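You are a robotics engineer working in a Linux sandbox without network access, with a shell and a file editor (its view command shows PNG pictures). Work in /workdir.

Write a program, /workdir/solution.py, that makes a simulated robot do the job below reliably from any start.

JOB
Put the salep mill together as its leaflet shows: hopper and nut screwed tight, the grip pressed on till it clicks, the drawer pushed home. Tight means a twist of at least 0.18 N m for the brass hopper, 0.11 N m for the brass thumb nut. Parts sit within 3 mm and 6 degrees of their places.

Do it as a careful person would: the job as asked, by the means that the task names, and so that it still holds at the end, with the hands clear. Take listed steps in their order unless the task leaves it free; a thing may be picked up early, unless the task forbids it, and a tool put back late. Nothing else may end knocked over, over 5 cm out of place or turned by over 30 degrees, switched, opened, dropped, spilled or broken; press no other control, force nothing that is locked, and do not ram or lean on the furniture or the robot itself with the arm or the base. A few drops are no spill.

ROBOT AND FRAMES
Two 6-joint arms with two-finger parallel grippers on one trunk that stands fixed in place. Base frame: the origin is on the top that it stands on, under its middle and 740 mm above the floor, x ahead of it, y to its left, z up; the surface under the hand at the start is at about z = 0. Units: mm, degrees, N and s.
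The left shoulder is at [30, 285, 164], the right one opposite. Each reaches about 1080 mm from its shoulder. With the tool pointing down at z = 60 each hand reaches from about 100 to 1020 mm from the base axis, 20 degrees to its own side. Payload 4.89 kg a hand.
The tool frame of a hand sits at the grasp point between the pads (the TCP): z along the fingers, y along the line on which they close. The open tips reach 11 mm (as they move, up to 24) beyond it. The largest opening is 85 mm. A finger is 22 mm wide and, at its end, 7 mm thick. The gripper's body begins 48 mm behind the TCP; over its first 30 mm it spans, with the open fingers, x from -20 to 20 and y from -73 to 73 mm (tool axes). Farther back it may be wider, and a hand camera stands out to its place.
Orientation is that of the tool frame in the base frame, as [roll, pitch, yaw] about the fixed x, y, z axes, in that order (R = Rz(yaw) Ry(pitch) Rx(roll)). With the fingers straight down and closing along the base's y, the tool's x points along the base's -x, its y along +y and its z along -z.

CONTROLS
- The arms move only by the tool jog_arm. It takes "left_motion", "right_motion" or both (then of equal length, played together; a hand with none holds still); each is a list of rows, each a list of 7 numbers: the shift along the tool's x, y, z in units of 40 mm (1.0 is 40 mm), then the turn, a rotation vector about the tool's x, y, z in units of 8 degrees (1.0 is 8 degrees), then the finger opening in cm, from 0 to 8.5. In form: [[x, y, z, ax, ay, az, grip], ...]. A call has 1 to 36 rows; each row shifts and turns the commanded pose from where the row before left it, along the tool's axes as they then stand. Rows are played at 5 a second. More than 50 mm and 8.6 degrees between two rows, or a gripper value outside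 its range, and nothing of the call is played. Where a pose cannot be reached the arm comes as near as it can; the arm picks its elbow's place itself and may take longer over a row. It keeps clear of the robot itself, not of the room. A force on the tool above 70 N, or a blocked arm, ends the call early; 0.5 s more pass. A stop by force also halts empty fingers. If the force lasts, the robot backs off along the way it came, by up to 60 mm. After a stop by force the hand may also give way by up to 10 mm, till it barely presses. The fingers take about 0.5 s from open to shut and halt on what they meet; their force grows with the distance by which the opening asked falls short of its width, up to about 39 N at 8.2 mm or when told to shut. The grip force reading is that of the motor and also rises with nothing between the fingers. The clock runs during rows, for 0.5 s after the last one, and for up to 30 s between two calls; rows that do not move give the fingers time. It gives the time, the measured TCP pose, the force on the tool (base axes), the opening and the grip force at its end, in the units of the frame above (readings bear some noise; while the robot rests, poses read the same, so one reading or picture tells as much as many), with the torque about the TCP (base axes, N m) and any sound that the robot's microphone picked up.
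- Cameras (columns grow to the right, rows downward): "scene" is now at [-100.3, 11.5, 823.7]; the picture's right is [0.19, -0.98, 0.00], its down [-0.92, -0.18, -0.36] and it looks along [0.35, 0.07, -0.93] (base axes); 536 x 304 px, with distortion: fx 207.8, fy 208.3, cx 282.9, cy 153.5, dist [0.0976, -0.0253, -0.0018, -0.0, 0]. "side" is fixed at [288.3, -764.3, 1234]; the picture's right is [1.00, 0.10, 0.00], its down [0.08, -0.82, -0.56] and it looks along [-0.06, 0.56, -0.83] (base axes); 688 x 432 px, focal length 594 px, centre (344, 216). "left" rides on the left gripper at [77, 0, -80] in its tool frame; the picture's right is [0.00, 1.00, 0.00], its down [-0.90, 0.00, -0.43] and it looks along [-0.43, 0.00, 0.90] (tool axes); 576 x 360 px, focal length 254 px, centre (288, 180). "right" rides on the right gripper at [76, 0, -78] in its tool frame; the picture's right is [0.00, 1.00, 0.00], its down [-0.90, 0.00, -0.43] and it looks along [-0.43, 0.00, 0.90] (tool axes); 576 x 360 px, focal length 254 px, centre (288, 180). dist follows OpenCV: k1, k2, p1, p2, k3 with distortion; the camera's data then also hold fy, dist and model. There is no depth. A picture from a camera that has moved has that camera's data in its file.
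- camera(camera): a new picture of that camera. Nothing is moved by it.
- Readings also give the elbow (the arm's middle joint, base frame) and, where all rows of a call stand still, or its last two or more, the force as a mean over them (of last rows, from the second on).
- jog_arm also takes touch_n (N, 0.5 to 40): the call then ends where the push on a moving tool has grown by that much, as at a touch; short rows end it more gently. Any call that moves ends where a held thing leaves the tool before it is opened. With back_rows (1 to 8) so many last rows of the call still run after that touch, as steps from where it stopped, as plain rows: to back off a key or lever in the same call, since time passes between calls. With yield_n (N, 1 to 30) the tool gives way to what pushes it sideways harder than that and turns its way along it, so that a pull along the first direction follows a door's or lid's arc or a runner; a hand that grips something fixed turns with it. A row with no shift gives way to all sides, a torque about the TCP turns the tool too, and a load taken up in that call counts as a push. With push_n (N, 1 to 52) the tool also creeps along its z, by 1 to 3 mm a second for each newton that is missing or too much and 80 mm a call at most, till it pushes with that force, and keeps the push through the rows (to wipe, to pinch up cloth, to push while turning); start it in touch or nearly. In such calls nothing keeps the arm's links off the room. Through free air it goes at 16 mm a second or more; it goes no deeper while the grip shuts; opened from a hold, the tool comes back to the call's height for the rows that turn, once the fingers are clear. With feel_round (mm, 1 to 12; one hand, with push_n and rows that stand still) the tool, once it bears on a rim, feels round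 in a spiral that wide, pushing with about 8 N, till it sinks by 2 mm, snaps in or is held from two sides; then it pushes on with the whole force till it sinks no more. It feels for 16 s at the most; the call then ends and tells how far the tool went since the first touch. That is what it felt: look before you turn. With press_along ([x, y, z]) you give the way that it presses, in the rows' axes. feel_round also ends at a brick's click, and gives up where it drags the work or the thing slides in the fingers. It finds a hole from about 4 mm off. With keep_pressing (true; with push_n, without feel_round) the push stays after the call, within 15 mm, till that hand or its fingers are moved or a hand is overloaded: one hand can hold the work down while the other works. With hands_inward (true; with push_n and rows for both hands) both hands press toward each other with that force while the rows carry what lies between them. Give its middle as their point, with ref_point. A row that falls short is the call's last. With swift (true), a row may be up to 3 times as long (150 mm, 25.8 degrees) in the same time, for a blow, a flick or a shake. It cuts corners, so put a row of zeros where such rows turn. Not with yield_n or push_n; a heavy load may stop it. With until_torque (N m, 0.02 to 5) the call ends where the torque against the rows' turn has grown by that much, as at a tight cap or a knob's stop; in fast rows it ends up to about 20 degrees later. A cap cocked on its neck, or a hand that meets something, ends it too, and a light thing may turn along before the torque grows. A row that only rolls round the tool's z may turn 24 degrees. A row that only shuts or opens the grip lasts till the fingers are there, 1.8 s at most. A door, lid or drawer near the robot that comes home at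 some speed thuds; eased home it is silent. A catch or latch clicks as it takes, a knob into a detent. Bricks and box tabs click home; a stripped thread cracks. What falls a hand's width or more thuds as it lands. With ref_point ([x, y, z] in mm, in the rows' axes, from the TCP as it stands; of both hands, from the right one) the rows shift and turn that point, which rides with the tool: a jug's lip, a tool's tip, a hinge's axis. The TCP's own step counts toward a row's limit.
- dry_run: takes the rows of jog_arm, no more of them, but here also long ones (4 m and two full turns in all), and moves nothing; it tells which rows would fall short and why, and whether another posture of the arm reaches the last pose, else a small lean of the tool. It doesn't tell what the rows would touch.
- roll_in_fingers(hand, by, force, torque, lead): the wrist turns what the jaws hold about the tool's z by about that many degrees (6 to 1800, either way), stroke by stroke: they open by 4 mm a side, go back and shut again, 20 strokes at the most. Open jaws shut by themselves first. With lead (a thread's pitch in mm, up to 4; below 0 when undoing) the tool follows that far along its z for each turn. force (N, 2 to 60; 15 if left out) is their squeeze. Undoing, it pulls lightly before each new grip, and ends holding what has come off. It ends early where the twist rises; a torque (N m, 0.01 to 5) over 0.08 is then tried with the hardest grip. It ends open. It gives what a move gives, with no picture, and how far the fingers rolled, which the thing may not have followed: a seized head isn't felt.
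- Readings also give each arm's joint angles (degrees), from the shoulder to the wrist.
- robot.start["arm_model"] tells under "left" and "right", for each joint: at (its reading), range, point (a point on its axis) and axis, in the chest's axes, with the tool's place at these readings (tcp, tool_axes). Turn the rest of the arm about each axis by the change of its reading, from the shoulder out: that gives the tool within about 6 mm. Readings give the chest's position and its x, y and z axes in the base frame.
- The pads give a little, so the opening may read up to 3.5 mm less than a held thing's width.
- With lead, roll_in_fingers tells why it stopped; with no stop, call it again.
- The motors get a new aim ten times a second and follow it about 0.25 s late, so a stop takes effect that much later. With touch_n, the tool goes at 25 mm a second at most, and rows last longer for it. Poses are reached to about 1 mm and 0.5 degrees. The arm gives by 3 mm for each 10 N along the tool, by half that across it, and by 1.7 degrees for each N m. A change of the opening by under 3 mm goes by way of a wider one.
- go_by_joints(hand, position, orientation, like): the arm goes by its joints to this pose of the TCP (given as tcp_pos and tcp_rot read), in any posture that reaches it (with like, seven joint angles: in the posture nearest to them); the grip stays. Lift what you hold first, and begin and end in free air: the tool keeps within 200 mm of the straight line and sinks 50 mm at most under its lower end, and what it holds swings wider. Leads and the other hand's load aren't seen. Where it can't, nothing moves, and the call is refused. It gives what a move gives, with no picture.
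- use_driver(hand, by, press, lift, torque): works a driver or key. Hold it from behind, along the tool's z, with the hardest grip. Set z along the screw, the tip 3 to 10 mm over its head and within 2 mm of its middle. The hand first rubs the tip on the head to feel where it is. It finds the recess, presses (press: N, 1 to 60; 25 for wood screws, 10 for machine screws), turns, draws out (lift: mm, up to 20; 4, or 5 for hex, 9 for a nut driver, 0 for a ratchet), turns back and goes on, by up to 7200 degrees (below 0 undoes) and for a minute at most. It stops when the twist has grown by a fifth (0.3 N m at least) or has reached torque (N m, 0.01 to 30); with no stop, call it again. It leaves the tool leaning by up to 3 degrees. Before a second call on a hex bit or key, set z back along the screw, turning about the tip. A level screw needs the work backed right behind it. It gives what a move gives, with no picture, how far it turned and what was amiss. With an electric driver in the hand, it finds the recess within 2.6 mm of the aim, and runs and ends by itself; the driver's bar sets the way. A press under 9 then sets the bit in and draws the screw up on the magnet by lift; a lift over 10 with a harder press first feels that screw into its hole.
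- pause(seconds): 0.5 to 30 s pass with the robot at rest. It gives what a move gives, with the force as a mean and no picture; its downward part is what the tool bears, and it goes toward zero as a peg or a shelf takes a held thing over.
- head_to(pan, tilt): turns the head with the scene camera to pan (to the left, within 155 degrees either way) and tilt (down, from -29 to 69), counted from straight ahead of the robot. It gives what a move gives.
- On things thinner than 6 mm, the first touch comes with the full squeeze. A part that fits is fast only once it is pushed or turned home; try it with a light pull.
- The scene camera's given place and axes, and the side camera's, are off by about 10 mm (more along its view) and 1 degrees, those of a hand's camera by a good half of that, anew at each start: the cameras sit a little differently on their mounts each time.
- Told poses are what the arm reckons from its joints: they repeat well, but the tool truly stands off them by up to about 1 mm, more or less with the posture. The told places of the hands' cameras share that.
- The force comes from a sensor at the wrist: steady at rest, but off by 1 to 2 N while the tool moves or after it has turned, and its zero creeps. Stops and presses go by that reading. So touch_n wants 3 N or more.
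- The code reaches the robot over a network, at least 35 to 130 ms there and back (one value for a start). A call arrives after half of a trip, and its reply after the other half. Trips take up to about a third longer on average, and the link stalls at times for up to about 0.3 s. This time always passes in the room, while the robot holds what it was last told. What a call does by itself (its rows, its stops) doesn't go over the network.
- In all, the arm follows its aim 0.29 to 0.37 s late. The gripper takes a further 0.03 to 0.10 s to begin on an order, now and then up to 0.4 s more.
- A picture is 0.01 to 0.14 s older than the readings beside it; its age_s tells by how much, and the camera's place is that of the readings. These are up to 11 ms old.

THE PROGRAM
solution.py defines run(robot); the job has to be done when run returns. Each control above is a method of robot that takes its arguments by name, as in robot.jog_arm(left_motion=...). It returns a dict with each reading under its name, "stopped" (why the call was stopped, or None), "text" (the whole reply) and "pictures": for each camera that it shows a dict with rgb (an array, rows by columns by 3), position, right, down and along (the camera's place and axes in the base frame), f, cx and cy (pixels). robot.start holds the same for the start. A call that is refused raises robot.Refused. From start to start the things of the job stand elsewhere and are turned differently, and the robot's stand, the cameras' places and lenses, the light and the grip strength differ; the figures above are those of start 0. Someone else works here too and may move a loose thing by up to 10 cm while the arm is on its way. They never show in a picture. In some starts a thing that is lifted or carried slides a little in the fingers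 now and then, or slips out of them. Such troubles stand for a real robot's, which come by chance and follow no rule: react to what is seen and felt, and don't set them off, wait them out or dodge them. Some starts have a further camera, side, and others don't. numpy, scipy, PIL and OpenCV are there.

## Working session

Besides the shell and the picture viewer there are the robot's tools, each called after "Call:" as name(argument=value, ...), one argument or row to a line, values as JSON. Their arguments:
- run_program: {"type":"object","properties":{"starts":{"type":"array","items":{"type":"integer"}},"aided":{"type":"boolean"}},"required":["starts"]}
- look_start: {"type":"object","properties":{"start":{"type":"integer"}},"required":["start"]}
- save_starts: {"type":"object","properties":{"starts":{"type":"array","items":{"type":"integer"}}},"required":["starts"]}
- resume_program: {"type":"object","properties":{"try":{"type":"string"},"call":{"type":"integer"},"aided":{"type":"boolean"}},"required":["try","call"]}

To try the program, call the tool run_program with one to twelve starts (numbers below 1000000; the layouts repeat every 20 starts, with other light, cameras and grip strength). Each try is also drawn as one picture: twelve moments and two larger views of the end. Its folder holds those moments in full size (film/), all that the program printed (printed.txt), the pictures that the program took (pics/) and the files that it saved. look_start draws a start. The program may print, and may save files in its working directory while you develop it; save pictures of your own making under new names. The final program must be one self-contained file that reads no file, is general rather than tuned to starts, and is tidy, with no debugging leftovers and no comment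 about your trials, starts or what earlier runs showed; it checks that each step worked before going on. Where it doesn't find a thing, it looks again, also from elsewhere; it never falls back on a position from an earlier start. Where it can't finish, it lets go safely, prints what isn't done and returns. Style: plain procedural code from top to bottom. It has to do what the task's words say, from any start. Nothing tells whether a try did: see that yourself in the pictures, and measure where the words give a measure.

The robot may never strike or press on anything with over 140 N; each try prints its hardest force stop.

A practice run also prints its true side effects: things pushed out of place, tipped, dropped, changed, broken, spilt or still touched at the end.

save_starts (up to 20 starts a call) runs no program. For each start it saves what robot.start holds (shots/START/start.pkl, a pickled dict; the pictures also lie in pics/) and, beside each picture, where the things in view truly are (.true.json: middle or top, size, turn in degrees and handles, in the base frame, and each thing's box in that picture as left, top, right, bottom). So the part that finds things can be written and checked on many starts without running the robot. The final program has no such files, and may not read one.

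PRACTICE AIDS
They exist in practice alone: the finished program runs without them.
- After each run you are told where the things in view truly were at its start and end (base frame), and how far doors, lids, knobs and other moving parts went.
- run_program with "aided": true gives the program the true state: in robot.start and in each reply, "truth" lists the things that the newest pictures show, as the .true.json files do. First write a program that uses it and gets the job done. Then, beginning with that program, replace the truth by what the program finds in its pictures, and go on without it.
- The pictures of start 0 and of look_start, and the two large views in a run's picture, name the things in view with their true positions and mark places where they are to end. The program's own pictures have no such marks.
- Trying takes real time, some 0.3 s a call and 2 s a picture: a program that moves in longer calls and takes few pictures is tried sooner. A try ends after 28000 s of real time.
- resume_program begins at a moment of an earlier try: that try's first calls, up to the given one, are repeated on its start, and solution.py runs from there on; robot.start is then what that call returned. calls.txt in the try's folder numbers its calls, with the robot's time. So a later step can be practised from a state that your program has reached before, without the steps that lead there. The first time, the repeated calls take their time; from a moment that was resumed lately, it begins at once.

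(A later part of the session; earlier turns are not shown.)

```bash
cd /workdir && cat src/j_run.py && cat build.py
```

```text
# ---------------------------------------------------------------- the job

STEPS = [("find the parts", take_stock), ("slide the drawer in", slide_drawer_in), ("push the drawer home", push_drawer_home),
         ("stand the spindle in the box", insert, "spindle"), ("seat the ring burr", insert, "ring"),
         ("set the hopper on", insert, "hopper"), ("screw the hopper tight", tighten_hopper),
         ("put the cover on", insert, "cover"), ("put the crank on", insert, "crank"), ("set the nut on", insert, "nut"),
         ("screw the nut tight", tighten_nut), ("press the grip on", press_grip_on),
         ("see that the drawer is still home", push_drawer_home)]
TRIES, PATIENCE = 20, 1000      # the most tries and seconds for one step


def clear_hands(keep_load=False):
    """Get both hands up; where both are at the mill, the upper one leaves first."""
    upper, lower = sorted(HANDS, key=lambda hand: -aims[hand][2, 3])
    for hand in (upper, lower):
        if hand in held:
            rise(hand)
        else:
            let_go(hand)
        park(upper)
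    search("box")
    for hand in [] if keep_load else list(held):
        put_down(hand)


def attempt(robot, step, *arguments):
    """Do a step, starting afresh after each setback and with a new grip after every third; returns whether it got done."""
    with_load, deadline = 0, link["readings"]["time_s"] + PATIENCE
    for count in range(TRIES):
        try:
            if count:
                clear_hands(keep_load=with_load < 3)
            step(*arguments)
            balked.clear()
            return True
        except (Setback, robot.Refused) as trouble:
            print(f"Setback: {trouble}.")
            with_load = with_load % 3 + 1 if held else 0
            if link["readings"]["time_s"] > deadline:
                break
            if count % 2 and "box" in world and step is not take_stock:
                lost["box"] = apply(world["box"], (0, 0, 40))
    return False


def run(robot):
    link.update(robot=robot, readings=robot.start, clicks=0)
    for hand in HANDS:
        aims[hand], jaws[hand] = tool_pose(hand), min(opening_of(hand), 85)
        move(hand, shift(z=max(0, 340 - aims[hand][2, 3])) @ aims[hand], pace=30, rest=0)
    left = list(STEPS)
    while left and attempt(robot, *left[0][1:]):
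        left.pop(0)
    attempt(robot, clear_hands)
    for hand in HANDS:
        attempt(robot, park, hand)
    print("Not done: " + "; ".join(step[0] for step in left) + "." if left else "The mill is put together.")
import glob,sys,pickle
s=''.join(open(f).read() for f in sorted(glob.glob('/workdir/src/[a-k]_*.py')))
a=sys.argv[1:]
if a[:1]!=['final']:
    s+=open('/workdir/src/dev.py').read()
    if len(a)>=2:
        S=pickle.load(open(glob.glob(f'/workdir/runs/{a[0]}/**/states.pkl',recursive=True)[0],'rb'))
        s+=f'RESUME={S[int(a[1])]!r}\nCOUNT={int(a[2]) if len(a)>2 else 99}\n'
    else: s+='RESUME=None\n'+(a[0]+'\n' if a else '')
open('/workdir/solution.py','w').write(s);compile(s,'solution.py','exec')
```

```bash
cd /workdir && cat src/a_geom.py src/b_models.py src/c_fit.py
```

```text
import functools
import itertools
import re

import cv2
import numpy as np
from scipy import ndimage
from scipy.optimize import linprog
from scipy.spatial import cKDTree
from scipy.spatial.distance import cdist
from scipy.spatial.transform import Rotation

# ---------------------------------------------------------------- poses (4 x 4 matrices; mm, degrees)

UP = np.array([0.0, 0.0, 1.0])


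def shift(x=0.0, y=0.0, z=0.0):
    pose = np.eye(4)
    pose[:3, 3] = x, y, z
    return pose


def turn(x=0.0, y=0.0, z=0.0):
    """The pose of a rotation vector."""
    pose = np.eye(4)
    pose[:3, :3] = cv2.Rodrigues(np.radians(np.array([x, y, z], float)))[0]
    return pose


def inv(pose):
    return np.linalg.inv(pose)


def unit(v):
    v = np.asarray(v, float)
    return v / np.maximum(np.linalg.norm(v, axis=-1, keepdims=True), 1e-9)


def apply(pose, points):
    return np.asarray(points) @ pose[:3, :3].T + pose[:3, 3]


def rotvec(pose):
    return Rotation.from_matrix(pose[:3, :3]).as_rotvec(degrees=True)


def wrap(angle, period=360.0):
    return (angle + period / 2) % period - period / 2


def heading(v):
    return float(np.degrees(np.arctan2(v[1], v[0])))


def tilt(pose):
    return float(np.degrees(np.arccos(np.clip(pose[2, 2], -1, 1))))


def apart(one, other):
    """The distance and the angle between two poses."""
    return np.linalg.norm(one[:3, 3] - other[:3, 3]), np.linalg.norm(rotvec(inv(one) @ other))


def nudged(pose, x, about=(0, 0, 0)):
    """The pose shifted by x[:3] and turned by x[3:6] (outer axes) about one of its own points."""
    centre = apply(pose, about)
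    return shift(*(centre + x[:3])) @ turn(*x[3:6]) @ shift(*-centre) @ pose


# ---------------------------------------------------------------- solids and their outlines

SIDES = 48


def in_polygon(corners, u, v):
    inside = np.zeros(u.shape, bool)
    for (u0, v0), (u1, v1) in zip(corners, np.roll(corners, -1, axis=0)):
        if v0 != v1:
            inside ^= ((v0 > v) != (v1 > v)) & (u < u0 + (v - v0) * (u1 - u0) / (v1 - v0))
    return inside


def arc(radius, first=0.0, last=360.0 - 360.0 / SIDES, count=SIDES):
    angles = np.radians(np.linspace(first, last, count))
    return radius * np.c_[np.cos(angles), np.sin(angles)]


def lathe(stuff, profile, pose=np.eye(4)):
    """A turned solid; the profile lists (radius, height) up the outside and down the inside."""
    profile = np.array(profile, float)
    rings = np.array([np.c_[arc(max(r, 1e-3)), np.full(SIDES, z)] for r, z in profile])
    return dict(stuff=stuff, pose=pose, rings=rings,
                inside=lambda p: in_polygon(profile, np.hypot(p[:, 0], p[:, 1]), p[:, 2]))


def prism(stuff, corners, low, high, pose=np.eye(4)):
    """An outline (counter-clockwise) drawn up from one height to another."""
    corners = np.array(corners, float)
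    side = unit(np.roll(corners, -1, axis=0) - corners)
    inset = corners + 1e-2 * (side + np.roll(side, 1, axis=0)) @ [[0, 1], [-1, 0]]
    rings = np.array([np.c_[c, np.full(len(c), z)]
                      for c, z in ((inset, low), (corners, low), (corners, high), (inset, high))])
    return dict(stuff=stuff, pose=pose, rings=rings, capped=True,
                inside=lambda p: in_polygon(corners, p[:, 0], p[:, 1]) & (p[:, 2] >= low) & (p[:, 2] < high))


def block(stuff, x0, x1, y0, y1, low, high):
    return prism(stuff, [(x0, y0), (x1, y0), (x1, y1), (x0, y1)], low, high)


def tray(outer, inner):
    """A block with another taken out of its top."""
    return dict(outer, rings=np.vstack([outer["rings"][:3], inner["rings"][2::-1]]),
                inside=lambda p: outer["inside"](p) & ~inner["inside"](p))


def edges_of(solid, gap):
    """Points along a solid's edges, each with its direction and the normals of its two faces."""
    a = apply(solid["pose"], solid["rings"])
    b, c = np.roll(a, -1, axis=1), np.roll(a, -1, axis=0)
    normal = unit(np.cross(np.roll(c, -1, axis=1) - a, c - b))
    real = np.ptp(a, axis=1).max(axis=1) > 0.1
    if solid.get("capped"):
        real[[0, -1]] = False
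    rows = []
    for i in np.flatnonzero(real):
        walked = 0.0
        for j in range(a.shape[1]):
            length = np.linalg.norm(b[i, j] - a[i, j])
            count = int((walked + length) / gap + 0.37) - int(walked / gap + 0.37)
            walked += length
            sides = [(b[i, j], normal[i - 1, j], count)]
            if real[(i + 1) % len(real)]:
                sides.append((c[i, j], normal[i, j - 1], int(np.linalg.norm(c[i, j] - a[i, j]) / gap + 0.37)))
            for end, other, count in sides:
                rows += [(a[i, j] + (k + 0.5) / count * (end - a[i, j]), end - a[i, j], normal[i, j], other)
                         for k in range(count)]
    return rows


def shape(solids, gap, cell):
    """All that is needed to look for a thing and to keep clear of it."""
    point, along, one, other = map(np.array, zip(*[row for s in solids for row in edges_of(s, gap)]))
    corners = np.vstack([apply(s["pose"], s["rings"].reshape(-1, 3)) for s in solids])
    low, high = corners.min(axis=0), corners.max(axis=0)
    origin = low - 2.5 * cell
    size = np.ceil((high - low) / cell).astype(int) + 6
    stuff = np.zeros(size, np.uint8)
    for s in solids:
        own = apply(s["pose"], s["rings"].reshape(-1, 3))
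        span = tuple(slice(int(a), int(b) + 2) for a, b in zip((own.min(axis=0) - origin) / cell,
                                                               (own.max(axis=0) - origin) / cell))
        centres = origin + cell * np.mgrid[span].reshape(3, -1).T
        stuff[span][s["inside"](apply(inv(s["pose"]), centres)).reshape(stuff[span].shape)] = s["stuff"]
    core = ndimage.binary_erosion(stuff > 0)
    skin = np.argwhere((stuff > 0) & ~core)
    skin = skin[np.unique((skin * cell / (2 * gap)).astype(int), axis=0, return_index=True)[1]]
    return dict(point=point, along=unit(along), one=one, other=other, sharp=(one * other).sum(axis=1) < 0.8,
                core=core, origin=origin, cell=cell, middle=(low + high) / 2,
                radius=np.linalg.norm(corners - (low + high) / 2, axis=1).max(),
                skin=origin + cell * skin, stuff=stuff[tuple(skin.T)])


def hidden(thing, points, eye):
    """Which points the thing hides from the eye (all in its own frame)."""
    start, ray = (points - thing["origin"]) / thing["cell"] + 0.5, unit(eye - points) + 1e-9
    one, other = -start / ray, (thing["core"].shape - start) / ray
    enter, leave = np.maximum(np.minimum(one, other).max(axis=1), 1 / min(thing["cell"], 1)), np.maximum(one, other).min(axis=1)
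    near = leave > enter
    if near.any():
        steps = np.minimum(enter[near, None] + np.arange(0, (leave - enter).max(), 2.5), leave[near, None])
        index = [(start[near, k, None] + ray[near, k, None] * steps).astype(np.int32) for k in range(3)]
        near[near] = thing["core"].ravel()[np.ravel_multi_index(index, thing["core"].shape, mode="clip")].any(axis=1)
    return near


def outline(thing, eye):
    """The numbers of the edge points that show from the eye."""
    ray = eye - thing["point"]
    one, other = (thing["one"] * ray).sum(axis=1) > 0, (thing["other"] * ray).sum(axis=1) > 0
    shown = np.flatnonzero((one != other) | (thing["sharp"] & one))
    return shown[~hidden(thing, thing["point"][shown], eye)]


# ---------------------------------------------------------------- the things (origin: on the axis, at the foot)

WALNUT, WOOD, BRASS, STEEL, IRON, PALE = range(1, 7)
HEX = arc(3 ** -0.5, 30, 330, 6)
CRANK_THROW = 72.0
PARTS = ("drawer", "spindle", "ring", "hopper", "cover", "crank", "nut", "grip")
ROUND = ("spindle", "hopper", "cover", "nut", "grip")
SEATS = dict(drawer=shift(0, -5, 22), spindle=shift(z=58.6), ring=shift(z=70), hopper=shift(z=70), cover=shift(z=118.9),
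             crank=shift(z=143.5), nut=shift(z=152), grip=shift(CRANK_THROW, 0, 151.5))
SAG = turn(y=1.5)   # of the crank on its spindle


def make_solids():
    half_collar = np.vstack([arc(24.25, 13, 167, 22), arc(20.55, 164.6, 15.4, 22)])
    box = [
        block(PALE, -69.6, 69.6, -69.6, 69.6, 0, 21.6),
        prism(WALNUT, [(-49.7, -49.7), (-32, -49.7), (-32, 40), (32, 40), (32, -49.7), (49.7, -49.7),
                       (49.7, 49.7), (-49.7, 49.7)], 21.6, 60),
        block(WALNUT, -52.55, 52.55, -52.55, 52.55, 60, 69.9),
        block(BRASS, -30, 30, -52.9, -52.55, 62, 69.6),
        prism(IRON, half_collar, 69.9, 80), prism(IRON, -half_collar, 69.9, 80),
        lathe(IRON, [(3.28, 70.3), (8.06, 70.3), (8.06, 70.6), (3.28, 70.6)])]
    drawer = [
        tray(block(WOOD, -28.4, 28.4, -44.4, 44.4, 0, 33.6), block(WOOD, -25.2, 25.2, -41.2, 41.2, 4, 33.6)),
        lathe(BRASS, [(0, 0), (3.7, 0), (3.7, 10.3), (7.8, 10.3), (7.8, 17.6), (0, 17.6)],
              shift(0, -44.4, 17.2) @ turn(90, 0, 0))]
    spindle = [
        lathe(STEEL, [(0, 0), (2.6, 0), (2.6, 11.8), (14.2, 11.8), (7.7, 29.4), (6, 29.4), (6, 84), (0, 84)]),
        prism(STEEL, 8.05 * HEX, 84, 93), lathe(STEEL, [(0, 93), (2.95, 93), (2.95, 105), (0, 105)])]
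    ring = [
        lathe(STEEL, [(15.6, 0), (19.6, 0), (19.6, 20), (10.9, 20), (9.7, 12)]),
        block(STEEL, 19.3, 24, -4.2, 4.2, 4, 9.5), block(STEEL, -24, -19.3, -4.2, 4.2, 4, 9.5)]
    hopper = [lathe(BRASS, [(24.7, 0), (28.85, 0), (28.95, 55), (26.4, 55), (26.4, 42), (12.8, 24), (12.8, 20), (24.7, 20)])]
    hopper += [lathe(BRASS, [(28.7, z), (29, z), (29, z + 1.15), (28.7, z + 1.15)]) for z in (22.9, 49.6)]
    cover = [lathe(BRASS, [(23.5, 0), (25.9, 0), (25.9, 6), (29, 6), (29, 10), (10, 12.7), (10, 21.8), (6.6, 21.8),
                           (6.6, 6), (23.5, 6)])]
    eye = np.vstack([arc(11.05, 30, 389.99, SIDES + 1), 8.45 * arc(3 ** -0.5, 389.99, 30, 7)])
    crank = [
        prism(IRON, eye, 0, 9),
        prism(IRON, np.vstack([[(9.4, 5.7), (9.4, -5.7)], arc(9.1, -141, 141, 36) + [CRANK_THROW, 0]]), 1, 8.7),
        lathe(STEEL, [(0, 8.7), (3.95, 8.7), (3.95, 24.6), (0, 24.6)], shift(CRANK_THROW))]
    nut = [lathe(BRASS, [(0, 8), (3.05, 8), (3.05, 0), (7.4, 0), (7.4, 4.1), (12.85, 4.1), (12.85, 13.2), (7.8, 13.2),
                         (7.05, 17.8), (3.5, 19.8), (0, 20.5)])]
    grip = [lathe(WALNUT, [(0, 16), (3.9, 16), (3.9, 0), (8.9, 0), (9.3, 4), (11.7, 12.8), (11.95, 25.8), (9.05, 31),
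                           (0, 32.5)])]
    board = [block(WOOD, -135, 127, -100, 100, 0, 10), block(WOOD, 127, 135, -100, 100, 0, 32)]
    puck = [lathe(WOOD, [(3, 10), (16.5, 10), (16.5, 22), (3, 22)], shift(70, -50))]
    panels = ([(x, x + 100, y, y + 88) for x in (-200, -100, 0, 100) for y in (99, 187)]
              + [(-200, -100, 11, 99), (-100, 50, 11, 99), (50, 200, 11, 99)])
    sheet = ([block(PALE, -210, 210, 0, 304, -4, -0.2), block(PALE, -207, 207, 8, 300, -12, -4),
              block(WALNUT, 93, 147, 21, 75, -4, 0.2)]
             + [block(PALE, *panel, -0.2, 0) for panel in panels])
    leaflet = [dict(solid, pose=shift(-96, 0, 2) @ turn(0, 0, -90) @ turn(60, 0, 0)) for solid in sheet]
    finger = [block(IRON, -12, 12, -1, 14, -39, 1), block(IRON, -20, 20, -1, 40, -70, -26)]
    return {"box": box, "drawer": drawer, "spindle": spindle, "ring": ring, "hopper": hopper, "cover": cover,
            "crank": crank, "nut": nut, "grip": grip, "left board": board + puck, "right board": board,
            "leaflet": leaflet, "finger": finger}


SOLIDS = make_solids()
GRAIN = {"box": (2.0, 1.0), "left board": (3.0, 1.0), "right board": (3.0, 1.0), "leaflet": (6.0, 2.5), "finger": (6.0, 1.5)}
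THINGS = {name: shape(solids, *GRAIN.get(name, (1.5, 0.5))) for name, solids in SOLIDS.items()}
THINGS["bare box"] = THINGS["box"]


def tip_reach(opening):
    """How far the finger tips stand out beyond the TCP."""
    return 11 + 57.15 * (np.sqrt(1 - (opening / 114.3 - 0.095) ** 2) - 0.761)


def pad_poses(opening):
    return [turn(0, 0, side) @ shift(0, opening / 2, tip_reach(opening)) for side in (0, 180)]


# ---------------------------------------------------------------- fitting outlines to the hand cameras' pictures

HANDS = ("left", "right")
NOMINAL_MOUNT = shift(77, 0, -80) @ turn(0, -25.52, 0) @ turn(0, 0, 90)
OPPONENT = np.array([[1 / 3, 1.5, 0], [1 / 3, -1.5, 1], [1 / 3, 0, -1]], np.float32)
mounts = {hand: NOMINAL_MOUNT for hand in HANDS}


def camera_pose(view):
    return view["tool"] @ mounts[view["hand"]]


def project(view, in_camera, points):
    q = apply(in_camera, points)
    return q[..., :2] / np.maximum(q[..., 2:], 1.0) * view["f"] + view["centre"]


def sample(image, uv, how=cv2.INTER_LINEAR):
    uv = uv.astype(np.float32)
    return cv2.remap(image, uv[..., 0], uv[..., 1], how, borderMode=cv2.BORDER_REPLICATE)


def in_sight(view, in_camera, points, blockers):
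    """Which points lie in the picture with no arm and no blocker (thing, pose in the camera's frame) before them."""
    uv, rays, balls = project(view, in_camera, points), apply(in_camera, points), view["arms"]
    along = np.clip(unit(rays) @ balls[:, :3].T, 0, np.linalg.norm(rays, axis=1, keepdims=True))
    missed = np.linalg.norm(along[..., None] * unit(rays)[:, None] - balls[:, :3], axis=2) > balls[:, 3]
    free = (uv > 3).all(axis=1) & (uv < 2 * view["centre"] - 3).all(axis=1) & missed.all(axis=1)
    for thing, pose in blockers:
        back = inv(pose)
        free[free] = ~hidden(thing, apply(back @ in_camera, points[free]), back[:3, 3])
    return free


def blockers_of(view, others=()):
    """The fingers, what they hold and the given (name, pose) things, as the camera sees them."""
    in_tool = [("finger", pose) for pose in pad_poses(view["opening"])] + view["held"]
    return ([(THINGS[name], inv(mounts[view["hand"]]) @ pose) for name, pose in in_tool]
            + [(THINGS[name], inv(camera_pose(view)) @ pose) for name, pose in others])


def shown_edges(view, in_camera, thing, blockers):
    shown = outline(thing, inv(in_camera)[:3, 3])
    return shown[in_sight(view, in_camera, thing["point"][shown], blockers)]


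def edge_normals(view, in_camera, thing, shown):
    uv = project(view, in_camera, thing["point"][shown])
    ahead = project(view, in_camera, thing["point"][shown] + 0.01 * thing["along"][shown])
    return uv, unit((ahead - uv)[:, ::-1] * [1, -1])


def nearest_edges(view, uv, normal, reach):
    """For each point: how many pixels off along its normal the likeliest edge is, and how plain it is (0 to 1)."""
    steps = np.arange(-reach - 1, reach + 1.01, 0.5)
    line = uv[:, None] + steps[:, None] * normal[:, None]
    across = (normal[:, ::-1] * [1, -1])[:, None]
    colours = sum(sample(view["image"], line + k * across, cv2.INTER_CUBIC) for k in (-1, 0, 1))
    slope = np.linalg.norm((colours[:, 2:] - colours[:, :-2]) / colours.mean(axis=1, keepdims=True) @ OPPONENT, axis=2)
    slope = ndimage.gaussian_filter1d(slope, 0.8, axis=1)
    before, here, after = slope[:, :-2], slope[:, 1:-1], slope[:, 2:]
    plain = ((here >= before) & (here > after)) * here ** 2 / (here ** 2 + 0.05 ** 2)
    offset = steps[2:-2] + 0.25 * (before - after) / np.minimum(before - 2 * here + after, -1e-9)
    best = np.arange(len(uv)), (plain * np.sqrt(here) * np.exp(-2 * (steps[2:-2] / reach) ** 2)).argmax(axis=1)
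    return np.where(plain[best] > 0, offset[best], 0), plain[best]


def met(offset, plain):
    return plain * np.exp(-(offset / 0.9) ** 2)


def align(sights, spread, reaches):
    """Find the numbers x, expected within +-spread, that lay outlines on the pictures' edges.

    A sight is (thing, view, blockers, place); place(x) is the thing's pose in the camera's frame.
    Returns x and, for each sight, the share of its outline that met an edge and its number of points.
    """
    x, stiffness = np.zeros(len(spread)), 4 / np.square(spread)
    shown, result = [None] * len(sights), np.zeros((len(sights), 2))
    for k, reach in enumerate(reaches):
        rows = []
        for i, (thing, view, blockers, place) in enumerate(sights):
            pose = place(x)
            if k in (0, len(reaches) // 2):
                shown[i] = shown_edges(view, pose, thing, blockers)
            if len(shown[i]) < 5:
                result[i] = 0
                continue
            uv, normal = edge_normals(view, pose, thing, shown[i])
            offset, plain = nearest_edges(view, uv, normal, reach)
            slopes = [((project(view, place(x + step), thing["point"][shown[i]]) - uv) * normal).sum(axis=1) * 1e3
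                      for step in 1e-3 * np.eye(len(x))]
            rows.append(np.column_stack(slopes + [offset, plain]))
            result[i] = met(offset, plain).mean(), len(plain)
        if not rows:
            break
        rows = np.vstack(rows)
        slopes, offset, plain = rows[:, :-2], rows[:, -2], rows[:, -1]
        step = np.zeros(len(x))
        for _ in range(5):
            weight = plain / (1 + ((offset - slopes @ step) / max(0.4, reach / 4)) ** 2)
            step = np.linalg.solve(slopes.T @ (slopes * weight[:, None]) + np.diag(stiffness),
                                   slopes.T @ (weight * offset) - stiffness * x)
        x = x + step
    return x, result


def fit(name, pose, views, spread, reaches=(6, 4, 3, 2, 2), others=()):
    """Refine a thing's pose (spread: of its shift and turn, base axes). Returns it and how well it fits."""
    thing = THINGS[name]
    sights = [(thing, view, blockers_of(view, others),
               lambda x, back=inv(camera_pose(view)): back @ nudged(pose, x, thing["middle"])) for view in views]
    x, result = align(sights, spread, reaches)
    return nudged(pose, x, thing["middle"]), result[:, 0] @ result[:, 1] / (result[:, 1].sum() + 5)


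def fit_mount(hand, box, views):
    """Refine how the camera sits on the hand, from the box seen from several sides. Returns the box and its fits."""
    old = mounts[hand]

    def mount(x):
        return old @ shift(*x[:3]) @ turn(*x[3:6])

    sights = [(THINGS["box"], view, blockers_of(view),
               lambda x, tool=view["tool"]: inv(tool @ mount(x)) @ nudged(box, x[6:])) for view in views]
    x, result = align(sights, [3, 3, 5, 0.5, 0.5, 0.5, 10, 10, 0.01, 0.01, 0.01, 5], (10, 8, 6, 4, 3, 2, 2, 2))
    mounts[hand] = mount(x)
    return nudged(box, x[6:]), result[:, 0]
```

```bash
cd /workdir && cat src/d_find.py src/e_arm.py
```

```text
# ---------------------------------------------------------------- finding things in the pictures

DIRECTIONS = 12
SHADES = {  # ranges of brightness, warmth and redness, against the white of the table
    WALNUT: [(-2.0, -0.6), (0.12, 0.8), (0.035, 0.3)], WOOD: [(-1.4, 0.1), (0.38, 0.82), (-0.06, 0.06)],
    BRASS: [(-2.0, 1.0), (0.8, 4.0), (-1.0, -0.02)], STEEL: [(-1.4, -0.2), (-0.2, 0.42), (-0.06, 0.05)],
    IRON: [(-4.0, -0.75), (-0.3, 0.18), (-0.1, 0.06)], PALE: [(-0.8, 1.0), (-0.12, 0.16), (-0.05, 0.04)]}


def clues(view, shrink=1):
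    """Two stacks of maps: how plainly an edge of each direction passes by, and how much a pixel is of each stuff."""
    if shrink not in view["clues"]:
        small = cv2.resize(view["image"], None, fx=1 / shrink, fy=1 / shrink, interpolation=cv2.INTER_AREA)
        tones = np.log(cv2.GaussianBlur(small, (0, 0), 0.9 if shrink == 1 else 0.6))
        du, dv = (cv2.Sobel(tones @ OPPONENT, -1, k, 1 - k) / 8 for k in (1, 0))
        uu, uv, vv = ((a * b).sum(axis=2) for a, b in ((du, du), (du, dv), (dv, dv)))
        power, angle = np.hypot(uu - vv, 2 * uv), np.arctan2(2 * uv, uu - vv)
        plain = power / (power + 0.02 ** 2) * (power / (cv2.dilate(power, np.ones((3, 3))) + 1e-9))
        edges = [cv2.GaussianBlur(cv2.dilate(plain * np.exp(3.5 * (np.cos(angle - 2 * np.pi * k / DIRECTIONS) - 1)),
                                             np.ones((3, 3))), (0, 0), 1.0) for k in range(DIRECTIONS)]
        pixels = tones[::3, ::3].reshape(-1, 3)
        tones -= np.median(pixels[pixels[:, 2] >= np.percentile(pixels[:, 2], 85)], axis=0)
        tones = tones @ np.array([[0, 1, 0.64], [1, 0, -1], [0, -1, 0.36]], np.float32)
        stuffs = [np.clip(np.minimum(tones - low, high - tones) / [0.4, 0.14, 0.04] + 0.5, 0, 1).prod(axis=2)
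                  for low, high in (np.transpose(SHADES[stuff]) for stuff in sorted(SHADES))]
        view["clues"][shrink] = (np.array([e - cv2.blur(e, (25, 25)) for e in edges], np.float16),
                                 np.array(stuffs, np.float16))
    return view["clues"][shrink]


def open_blocks(view):
    """Which blocks of 8 x 8 pixels the fingers and what they hold leave free."""
    if "open" not in view:
        v, u = np.mgrid[4:view["image"].shape[0]:8, 4:view["image"].shape[1]:8]
        far = 400 * np.c_[(np.c_[u.ravel(), v.ravel()] - 0.5 - view["centre"]) / view["f"], np.ones(u.size)]
        free = in_sight(view, np.eye(4), far, blockers_of(view)).reshape(u.shape)
        view["open"] = ndimage.binary_erosion(free, border_value=1)
    return view["open"]


def read_maps(view, maps, layers, points):
    """What the maps hold where points (camera's frame) show, and whether they do."""
    rows, columns = view["image"].shape[:2]
    u, v = ((points[..., k] / np.maximum(points[..., 2], 1) * view["f"] + float(view["centre"][k] + 0.5)).astype(np.int32)
            for k in (0, 1))
    shown = (u >= 0) & (u < columns) & (v >= 0) & (v < rows)
    u, v, shrink = u * shown, v * shown, rows // maps.shape[1]
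    shown &= open_blocks(view)[v >> 3, u >> 3]
    return maps[layers, v // shrink, u // shrink].astype(np.float32) * shown, shown


def thinned(items, count):
    return items[np.linspace(0, len(items) - 1, count).astype(int)]


@functools.lru_cache(maxsize=None)
def sketch(name, direction):
    """The numbers of a few edge points and skin points that show from a direction."""
    thing, eye = THINGS[name], THINGS[name]["middle"] + 350 * unit(direction)
    skin = np.random.default_rng(0).permutation(len(thing["skin"]))[:120]
    return thinned(outline(thing, eye), 64), thinned(skin[~hidden(thing, thing["skin"][skin], eye)], 24)


def best_views(views, points, others, count=4):
    """The views that show most of some points, and from nearest by."""
    worth = [in_sight(view, inv(camera_pose(view)), points, blockers_of(view, others)).mean()
             / (300 + np.linalg.norm(camera_pose(view)[:3, 3] - points[0])) for view in views]
    return [views[k] for k in np.argsort(worth)[::-1][:count] if worth[k] > 0]


def likeness(name, stances, spots, views, others):
    """How much the pictures look like the thing, for each stance (rows) shifted to each of some near spots."""
    thing, sums = THINGS[name], np.zeros((4, len(stances), len(spots)))
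    middles = spots + apply(stances[0], thing["middle"])
    for view in best_views(views, thinned(spots, 20) + apply(stances[0], thinned(thing["skin"], 20)), others):
        back = inv(camera_pose(view))
        free = in_sight(view, back, middles, blockers_of(view, others)) | (thing["radius"] > 100)
        if not free.any():
            continue
        poses = back @ shift(*spots.mean(axis=0)) @ stances
        ways = np.rint(4 * unit(inv(poses)[:, :3, 3] - thing["middle"])).astype(int)
        lines, dots = map(np.array, zip(*[sketch(name, tuple(way)) for way in ways]))
        point, along, skin = (p @ poses[:, :3, :3].transpose(0, 2, 1)
                              for p in (thing["point"][lines], thing["along"][lines], thing["skin"][dots]))
        normal = np.cross(point + poses[:, None, :3, 3], along)
        layer = np.rint(np.arctan2(normal[..., 1], normal[..., 0]) / np.pi * DIRECTIONS).astype(np.int32) % DIRECTIONS
        moved = poses[:, None, None, :3, 3] + ((spots[free] - spots.mean(axis=0)) @ back[:3, :3].T)[:, None]
        pixel = np.linalg.norm(apply(poses[0], thing["middle"])) / view["f"]
        maps = clues(view, int(np.clip(round((2.4 if thing["radius"] > 100 else 1.6) / pixel), 1, 4)))
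        for k, (layers, p) in enumerate(((layer, point), (thing["stuff"][dots].astype(np.int32) - 1, skin))):
            found = read_maps(view, maps[k], layers[:, None], p[:, None].astype(np.float32) + moved.astype(np.float32))
            sums[2 * k:2 * k + 2, :, free] += np.mean(found, axis=3)
    return sums[0] / (sums[1] + 0.3) * (0.25 + sums[2] / (sums[3] + 0.1))


def likely_spots(name, height, views, others, near, pitch):
    """The spots of the table round which the pictures show the thing's main colour at a height over the ground."""
    thing, spots = THINGS[name], np.moveaxis(np.mgrid[-100:720:pitch, -620:680:pitch, 0:1][..., 0], 0, -1).astype(float)
    stuff = int(np.bincount(thing["stuff"][thing["skin"][:, 2] > 0.6 * thing["middle"][2]]).argmax())
    wanted = np.ones(spots.shape[:2], bool) if near is None else np.linalg.norm(spots[..., :2] - near[0][:2], axis=-1) < near[1]
    points, likely = spots[wanted], np.zeros(wanted.shape)
    points[:, 2] = height + ground(points) * (name in PARTS)
    share, shown = np.swapaxes([read_maps(view, clues(view)[1], stuff - 1, apply(inv(camera_pose(view)), points))
                                for view in views], 0, 1)
    tinted = share.max(axis=0) > 0.4
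    for k, view in enumerate(views):
        shown[k, tinted] *= in_sight(view, inv(camera_pose(view)), points[tinted], blockers_of(view, others))
    likely[wanted] = ((share - 0.42) * shown).sum(axis=0)
    return spots[wanted & (ndimage.maximum_filter(likely, 1 + 2 * int(np.ceil(0.22 * min(thing["radius"], 110) / pitch))) > 0.05)]


def guesses(name, lean, views, others, near=None):
    """The few likeliest (likeness, pose) of a thing in a given lean, by a sweep over the table or near a point."""
    stances = np.array(stances_of(name, lean))
    spots = likely_spots(name, apply(stances[0], THINGS[name]["middle"])[2] + 4, views, others, near, 4 if name in PARTS else 6)
    if name in PARTS:
        spots = np.unique(np.vstack([spots + np.outer(ground(spots + (x, y, 0)), UP) for x, y in arc(20, 0, 300, 6)]), axis=0)
    tiles = (spots[:, :2] // 90) @ [1, 100]
    found = []
    for tile in np.unique(tiles):
        here = spots[tiles == tile]
        scores = likeness(name, stances, here, views, others)
        for _ in range(3):
            stance, spot = np.unravel_index(scores.argmax(), scores.shape)
            found.append((scores[stance, spot], shift(*here[spot]) @ stances[stance]))
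            alike = np.abs(stances[:, :3, :3] - stances[stance, :3, :3]).max(axis=(1, 2)) < 0.6
            scores[np.ix_(alike, np.linalg.norm(here - here[spot], axis=1) < 18)] = -1
    return likeliest([guess for guess in found if not overlaps(name, guess[1], others)], 5)


def likeliest(found, count):
    found = sorted(found, key=lambda guess: -guess[0])
    return [guess for guess in found[:count] if guess[0] > 0.7 * found[0][0] > 0]


def stances_of(name, lean):
    """The thing resting on the table with its middle over the origin, in a given lean and each likely heading."""
    thing, leaning = THINGS[name], turn(*lean)
    if name == "box":
        yaws = heading(world.get(name, np.eye(4))[:, 0]) + np.arange(-42, 48, 6)
    elif name not in PARTS:
        yaws = range(-30, 31, 3)
    else:
        yaws = [0] if name in ROUND and abs(leaning[2, 2]) > 0.99 else range(0, 360, 10)
    stance = shift(*-apply(leaning, thing["middle"])[:2], -apply(leaning, thing["point"])[:, 2].min()) @ leaning
    return [turn(z=yaw) @ stance for yaw in yaws]


def colour_match(name, pose, views, others):
    """How well the thing's visible skin has its colours in the pictures, each of its stuffs counting alike."""
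    thing, stuffs = THINGS[name], np.unique(THINGS[name]["stuff"])
    rng, sums = np.random.default_rng(0), np.zeros((len(stuffs), 2))
    for view, (k, stuff) in itertools.product(views, enumerate(stuffs)):
        in_camera = inv(camera_pose(view)) @ pose
        dots = rng.permutation(thing["skin"][thing["stuff"] == stuff])[:100]
        dots = dots[in_sight(view, in_camera, dots, blockers_of(view, others) + [(thing, in_camera)])]
        sums[k] += np.sum(read_maps(view, clues(view)[1], int(stuff) - 1, apply(in_camera, dots)), axis=1)
    weights = np.minimum(sums[:, 1], 10)
    return weights @ (sums[:, 0] / (sums[:, 1] + 1)) / (weights.sum() + 0.1)


# ---------------------------------------------------------------- where things are

world = {}      # name -> where each loose thing was last seen
lost = {}       # name -> the point round which to look for a thing that is not where it was
seen = {}       # name -> the latest views that showed a thing where it now is
mill = {}       # name -> pose in the box's frame of each part that is fitted; these then belong to the box's shape
BOARDS = ("left board", "right board")
UPRIGHT, OVERTURNED = [(0, 0, 0)], [(0, 90, 0), (180, 0, 0)]
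FALLEN = dict(drawer=OVERTURNED + [(-90, 0, 0)], spindle=[(0, 96.5, 0)], ring=[(90, 0, 0), (180, 0, 0)],
              hopper=OVERTURNED, cover=[(180, 0, 0), (0, 148, 0)], crank=[(95, 0, 0), (-95, 0, 0), (0, 169, 0)],
              nut=[(0, 90, 0), (0, 141, 0)], grip=OVERTURNED)
ASKEW = {name: [(0, 180, 0)] + [(x, y, 0) for lean in range(30, 180, 30)
                                for x, y in arc(lean, 90, 405, 8 if name in ("drawer", "crank") else 1)] for name in PARTS}
FLIPS = [(0, 0, 0), (180, 0, 0), (0, 180, 0), (0, 0, 180)]
FLOORS = [("left board", (135, 100), 10.0), ("right board", (135, 100), 10.0), ("box", 69.6, 21.6), ("box", 52.5, 70.0)]
FLAT, LEANING = [4, 4, 0.05, 0.05, 0.05, 8], [4, 4, 4, 8, 8, 8]
CHANCE = 0.2                            # the match that any cluttered spot gives
STILL, FOUND, SURE = 0.27, 0.38, 0.5    # the least match for a thing where it is expected, elsewhere, and beyond doubt


def around(*but):
    return [(name, pose) for name, pose in world.items() if name not in but]


def ground(points, but=None):
    """The height of the table, a board or the box under each point."""
    heights = np.zeros(np.shape(points)[:-1])
    for name, half, height in FLOORS:
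        if name in world and name != but:
            heights = np.where((np.abs(apply(inv(world[name]), points)[..., :2]) < half).all(axis=-1), height, heights)
    return heights


def resting(name, pose):
    """The pose set down on the ground, and level if it is nearly so."""
    middle = THINGS[name]["middle"]
    if tilt(pose) < 30:
        pose = shift(*apply(pose, middle)) @ turn(z=heading(pose[:, 0])) @ shift(*-middle)
    floor = ground(apply(pose, middle)) if name in PARTS else 0.0
    return shift(z=floor - apply(pose, THINGS[name]["point"])[:, 2].min()) @ pose


def tipped(name, pose):
    """The pose leant over till its middle is as low as the ground under it allows."""
    middle = THINGS[name]["middle"]
    points = apply(pose, THINGS[name]["point"])
    x, y, _ = np.radians(points - apply(pose, middle)).T
    lift, roll, pitch = linprog([1, 0, 0], -np.c_[np.ones(len(x)), y, -x], points[:, 2] - ground(points),
                                bounds=[(None, None), (-20, 20), (-20, 20)]).x
    return nudged(pose, np.array([0, 0, lift, roll, pitch, 0]), middle)


def sunken(name, pose):
    """By how much more than a fit's usual error the thing would reach into the ground."""
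    points = apply(pose, THINGS[name]["point"])
    return max(0.0, np.percentile(ground(points) - points[:, 2], 97) - 2)


def overlaps(name, pose, others):
    """Whether the thing would stand within one of the others."""
    points = apply(pose, thinned(THINGS[name]["skin"], 80))
    for other, place in others:
        local, middle, half = apply(inv(place), points), THINGS[other]["middle"], np.ptp(THINGS[other]["skin"], axis=0) / 2
        within, from_axis = (np.abs(local - middle) < half).all(axis=1), np.hypot(*local.T[:2])
        if other == "box":
            within &= (from_axis < 29) | (points[:, 2] < ground(points) - 3)
        elif other == "leaflet":
            within &= local[:, 2] < 1.73 * (local[:, 0] + 92)
        if other not in BOARDS and (within & ((other not in ROUND) | (from_axis < half[1]))).mean() > 0.15:
            return True
    return False


def match(name, pose, views, others):
    """How well a pose agrees with the pictures, from 0 to 1; of a part's edges, those of the worst direction count."""
    thing, sums = THINGS[name], np.array([0.0, 2.0])
    sharpness, leeway = (4, 1.0) if name in PARTS else (0, 1.7)
    for view in views:
        in_camera = inv(camera_pose(view)) @ pose
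        shown = shown_edges(view, in_camera, thing, blockers_of(view, others))
        if len(shown) >= 5:
            uv, normal = edge_normals(view, in_camera, thing, shown)
            offset, plain = nearest_edges(view, uv, normal, 2)
            weights = (normal @ arc(1, 0, 165, DIRECTIONS).T) ** sharpness
            sums += len(shown) * np.array([(met(offset / leeway, plain) @ weights / (weights.sum(axis=0) + 2)).min(), 1])
    return sums[0] / sums[1] * (0.5 + 0.5 * min(1.0, colour_match(name, pose, views, others) / 0.6))


def best_turn(name, pose, views, others, angles):
    """The thing turned about its own z axis to whichever of the angles matches best."""
    return max((pose @ turn(z=angle) for angle in angles), key=lambda turned: match(name, turned, views, others))


def by_lugs(pose, views, others):
    """The ring turned to where the pictures show the two sides and the end of its lugs."""
    height, votes = np.full(180, 9.6 if pose[2, 2] > 0 else 3.9), np.zeros(180)
    dots = np.array([np.c_[arc(r, 0, 358, 180), height] for r in (21, 22, 23, 25.5)])
    for view in views:
        in_camera = inv(camera_pose(view)) @ pose
        shown = ndimage.minimum_filter1d(in_sight(view, in_camera, dots[0], blockers_of(view, others + [("ring", pose)])), 3, mode="wrap")
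        tones = np.log(np.maximum(sample(view["image"], project(view, in_camera, dots), cv2.INTER_CUBIC), 12)) @ OPPONENT
        side = shown * np.linalg.norm((np.roll(tones, 1, axis=1) - np.roll(tones, -1, axis=1))[:3].mean(axis=0), axis=1)
        end = ndimage.uniform_filter1d(np.linalg.norm(tones[2] - tones[3], axis=1), 9, mode="wrap")
        votes += np.cbrt(np.roll(side, 6) * np.roll(side, -6) * end)
    votes = ndimage.gaussian_filter1d(votes[:90] + votes[90:], 1, mode="wrap")
    return pose @ turn(z=2 * np.argmax(votes * (1 + 0.3 * (np.abs(wrap(np.arange(90), 90)) < 4))))


def credit(found):
    """The worth of a (pose, match); a thing is taken to have fallen over only if that is plainly likelier."""
    return found[1] - 0.06 * (tilt(found[0]) > 30)


def best_of(found):
    return max(found, key=credit, default=(np.eye(4), 0.0))


def right_way(name, pose, views, others):
    """Of the poses that give a part much the same outline, the one for which the pictures show most edges."""
    thing, halfway, twins = THINGS[name], shift(z=THINGS[name]["middle"][2]), []
    for flip in FLIPS[:4 if name == "drawer" else 2 if tilt(pose) > 30 else 1]:
        twin = pose @ halfway @ turn(*flip) @ inv(halfway)
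        if name == "ring":
            twin = by_lugs(twin, views, others) if abs(twin[2, 2]) > 0.9 else best_turn(name, twin, views, others, range(0, 180, 10))
        twin = fit(name, twin, views, FLAT, (3, 2, 2), others)[0]
        edges = sum(len(outline(thing, (inv(twin) @ camera_pose(view))[:3, 3])) for view in views)
        twins.append((edges * (credit((twin, match(name, twin, views, others))) - CHANCE), twin))
    return max(twins, key=lambda one: one[0])[1]


def refine(name, guess, views, earlier=()):
    """Fit a guess as resting flat and, where it may be propped up, as leaning. Returns pose and match."""
    thing, others = THINGS[name], around(name)
    views = best_views(views, apply(guess, thinned(thing["skin"], 30)), others)
    if not views:
        return guess, 0.0
    distance = min(np.linalg.norm(camera_pose(view)[:3, 3] - apply(guess, thing["middle"])) for view in views)
    reaches = (8, 6, 4, 3, 2, 2) if distance < 260 or thing["radius"] > 100 else (5, 4, 3, 2, 2)
    points, flat = apply(guess, thing["point"]), resting(name, guess)
    pose, score = fit(name, flat, views, FLAT, reaches, others)
    if name in PARTS and (np.ptp(ground(1.25 * points - 0.25 * points.mean(axis=0))) > 0 or max(tilt(guess), *apart(guess, flat)) > 1):
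        leanings = [fit(name, fit(name, start, views, LEANING, reaches, others)[0], views, LEANING, reaches[1:], others)
                    for start in (guess, tipped(name, guess), tipped(name, pose))]
        leaning, better = max(leanings, key=lambda found: found[1] - sunken(name, found[0]) / 50)
        if better - sunken(name, leaning) / 50 > score + 0.03:
            pose = leaning
    if name in PARTS:
        pose = right_way(name, pose, views + list(earlier), others)
    pose = fit(name, pose, views, FLAT, (3, 2, 2), others)[0]
    return pose, match(name, pose, views, others)


def locate(name, views, near=None, leans=UPRIGHT):
    """Search the pictures for a thing, all over or near a (point, radius). Returns its likeliest pose and match."""
    found = likeliest([guess for lean in leans for guess in guesses(name, lean, views, around(name), near)], 10)
    return best_of([refine(name, guess, views) for _, guess in found])


# ---------------------------------------------------------------- the arms and the room that they need

DOWN = np.diag([-1.0, 1.0, -1.0, 1.0])
SIDE, OTHER = dict(left=1, right=-1), dict(left="right", right="left")
UPPER_ARM, FOREARM, WRIST_OFFSET, WRIST, TOOL = 425.0, 392.0, 134.0, 100.0, 242.0
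TALLEST_PART = 116.0
SLACK = 10.0                            # how much wider than a thing the fingers open
MARGIN = np.array([0, 0, 0, 14.0])      # how much farther the robot keeps from itself
CAMERA_POST = np.array([(0, 0, z, 47 if z < 70 else 28) for z in range(0, 600, 22)] + [(42, 0, 72, 27)], float)


def shoulder(hand, swing=0.0):
    return shift(60, 420 * SIDE[hand], 164) @ turn(z=swing)


def pose_at(hand, posture):
    """The tool's pose in a posture: the arm's swing, the wrist's place in the arm's plane and its three angles."""
    swing, out, up, pitch, roll, spin = posture
    return (shoulder(hand, swing) @ shift(out, -SIDE[hand] * WRIST_OFFSET, up) @ turn(y=pitch) @ shift(WRIST)
            @ turn(x=roll) @ turn(z=spin) @ shift(z=-TOOL) @ DOWN)


def posture_at(hand, pose):
    wrist = apply(inv(shoulder(hand)) @ pose, (0, 0, -TOOL))
    swing = heading(wrist) + SIDE[hand] * np.degrees(np.arcsin(min(1.0, WRIST_OFFSET / np.hypot(*wrist[:2]))))
    axes = turn(z=-swing) @ pose @ DOWN
    pitch, roll, spin = heading(axes[[2, 0], 2]), -np.degrees(np.arcsin(axes[1, 2].clip(-1, 1))), heading(axes[1, [1, 0]])
    out, _, up = apply(turn(z=-swing), wrist) - apply(turn(y=pitch), (WRIST, 0, 0))
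    return np.array([swing, out, up, pitch, roll, spin])


def parking(hand):
    return pose_at(hand, (5 * SIDE[hand], 260, 440, 0, 35 * SIDE[hand], 0))


def arm_links(hand, pose):
    """The arm from its foot to its flange, each link as a row of balls (x, y, z, radius)."""
    swing, out, up, pitch = posture_at(hand, pose)[:4]
    span = np.hypot(out, up)
    rise = np.arctan2(up, out) + np.arccos(np.clip((UPPER_ARM ** 2 + span ** 2 - FOREARM ** 2) / (2 * UPPER_ARM * span), -1, 1))
    elbow, wrist = UPPER_ARM * np.array([np.cos(rise), 0, np.sin(rise)]), np.array([out, 0, up])
    inward = np.array([0, -SIDE[hand], 0])
    back, flange = apply(inv(shoulder(hand, swing)) @ pose, [(0, 0, -TOOL - 15), (0, 0, -150)])
    links = [(-150 * UP, 0 * UP, 70), (0 * UP, 160 * inward, 62), (138 * inward, elbow + 138 * inward, 55),
             (elbow + 150 * inward, elbow, 60), (elbow, wrist, 46), (wrist - 15 * inward, wrist + WRIST_OFFSET * inward, 46),
             (wrist + WRIST_OFFSET * inward, back, 46), (back, flange, 43)]
    return [np.c_[apply(shoulder(hand, swing), np.linspace(a, b, count)), np.full(count, radius)]
            for a, b, radius in links for count in [2 + int(np.linalg.norm(b - a) / 35)]]


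def hand_boxes(opening, closing=0.0):
    """Half of the hand as boxes (low and high corner): finger tip, finger, knuckle, palm, body, camera and plug."""
    half, inner, tip, end = opening / 2, (opening - closing) / 2, tip_reach(opening), tip_reach(max(opening - closing, 0))
    return np.array([[(-11, inner, tip - 8), (11, half + 7.5, end)], [(-11, inner, tip - 44), (11, half + 13.5, tip - 7)],
                     [(-20, inner, tip - 60), (20, half + 32, tip - 43)], [(-20, -20, -103), (20, 64 + 0.13 * opening, -48)],
                     [(-38, -20, -150), (38, 38, -95)], [(36, -15, -125), (100, 15, -80)], [(-56, -17, -120), (-31, 17, -82)]])


def hand_corners(opening):
    boxes, ends = hand_boxes(opening), np.array(list(itertools.product((0, 1), repeat=3)))
    corners = boxes[:, ends, range(3)].reshape(-1, 3)
    return np.vstack([corners, corners * [1, -1, 1]])


def box_gaps(boxes, points):
    """How far each point is from the nearest of some boxes or of their mirror images in y."""
    points = np.c_[points[:, 0], np.abs(points[:, 1]), points[:, 2]][:, None]
    beyond = np.maximum(np.maximum(boxes[:, 0] - points, points - boxes[:, 1]), 0)
    return np.sqrt(np.square(beyond).sum(axis=2).min(axis=1))


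def ball_gap(these, those):
    return (cdist(these[:, :3], those[:, :3]) - these[:, 3:] - those[:, 3]).min()


def cloud(things):
    """Points all over some (name, pose) things, without the boards' faces."""
    points = [apply(pose, THINGS[name]["skin"][THINGS[name]["skin"][:, 2] > (12 if name in BOARDS else -1)]) for name, pose in things]
    return np.vstack(points + [[(0, 0, 0)]])


def surroundings(hand, *groups, other_pose=None):
    """What a hand must keep clear of: things, those that it shuts on, and as balls the post, the wall and the other arm."""
    other_pose = parking(OTHER[hand]) if other_pose is None else other_pose
    corners = apply(other_pose, hand_corners(30))
    wall = world["leaflet"][0, 3] + 95 if "leaflet" in world else 630
    balls = [CAMERA_POST, [(wall + 1e5, 0, 0, 1e5)], np.c_[corners, np.full(len(corners), 12)]]
    return [cKDTree(cloud(group)) for group in groups], np.vstack(balls + [link + MARGIN for link in arm_links(OTHER[hand], other_pose)])


def strain(hand, pose, opening, room):
    """How awkward and cramped a pose is; infinite where it is out of reach or the arm would touch something."""
    swing, out, up, pitch, roll, spin = posture_at(hand, pose)
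    corners = apply(pose, hand_corners(opening))
    if (out < 20 or not 140 < np.hypot(out, up) < 790 or max(abs(pitch), abs(roll)) > 64 or abs(spin) > 168
            or abs(swing) > 130 or (corners[:, 2] - ground(corners)).min() < 1.4):
        return np.inf
    (trees, balls), links, boxes, back = room, arm_links(hand, pose), hand_boxes(opening), inv(pose)
    arm, body = np.vstack(links[1:]), np.vstack([balls, np.vstack(links[:5]) + MARGIN])
    gaps = [ball_gap(arm, balls) / 3 - 3, ball_gap(np.vstack(links[5:]), np.vstack(links[:3])) / 3 - 3,
            (box_gaps(boxes, apply(back, body[:, :3])) - body[:, 3]).min() / 3 - 2]
    for tree, fingers in zip(trees, (hand_boxes(opening, SLACK), boxes)):
        points = apply(back, tree.data)
        points = points[(np.abs(points - (20, 0, -60)) < 105).all(axis=1)]
        reach = tree.query(arm[:, :3], distance_upper_bound=100)[0] - arm[:, 3]
        gaps.append(min(box_gaps(fingers, points).min(initial=25), reach.min() - 2))
    if min(gaps) < 0.6:
        return np.inf
    return np.sum(4 / np.minimum(gaps, 25)) + (pitch / 50) ** 2 + (roll / 50) ** 2 + (spin / 170) ** 2 + (out / 650) ** 4


def raised(pose, opening, load=()):
    """The pose, lifted till the hand and its (name, pose) load pass over all that may stand on the table."""
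    points = apply(pose, np.vstack([hand_corners(opening), thinned(cloud(load), 400)]))
    tops = [apply(place, THINGS[name]["point"])[:, 2].max() for name, place in around("leaflet")]
    skyline = np.full(len(points), max(tops + [TALLEST_PART]))
    if "leaflet" in world:
        x, y, _ = apply(inv(world["leaflet"]), points).T
        skyline = np.maximum(skyline, np.clip(1.73 * (x + 103), 0, 270) * (np.abs(y) < 240))
    return shift(z=max(0.0, (skyline + 15 - points[:, 2]).max())) @ pose
```

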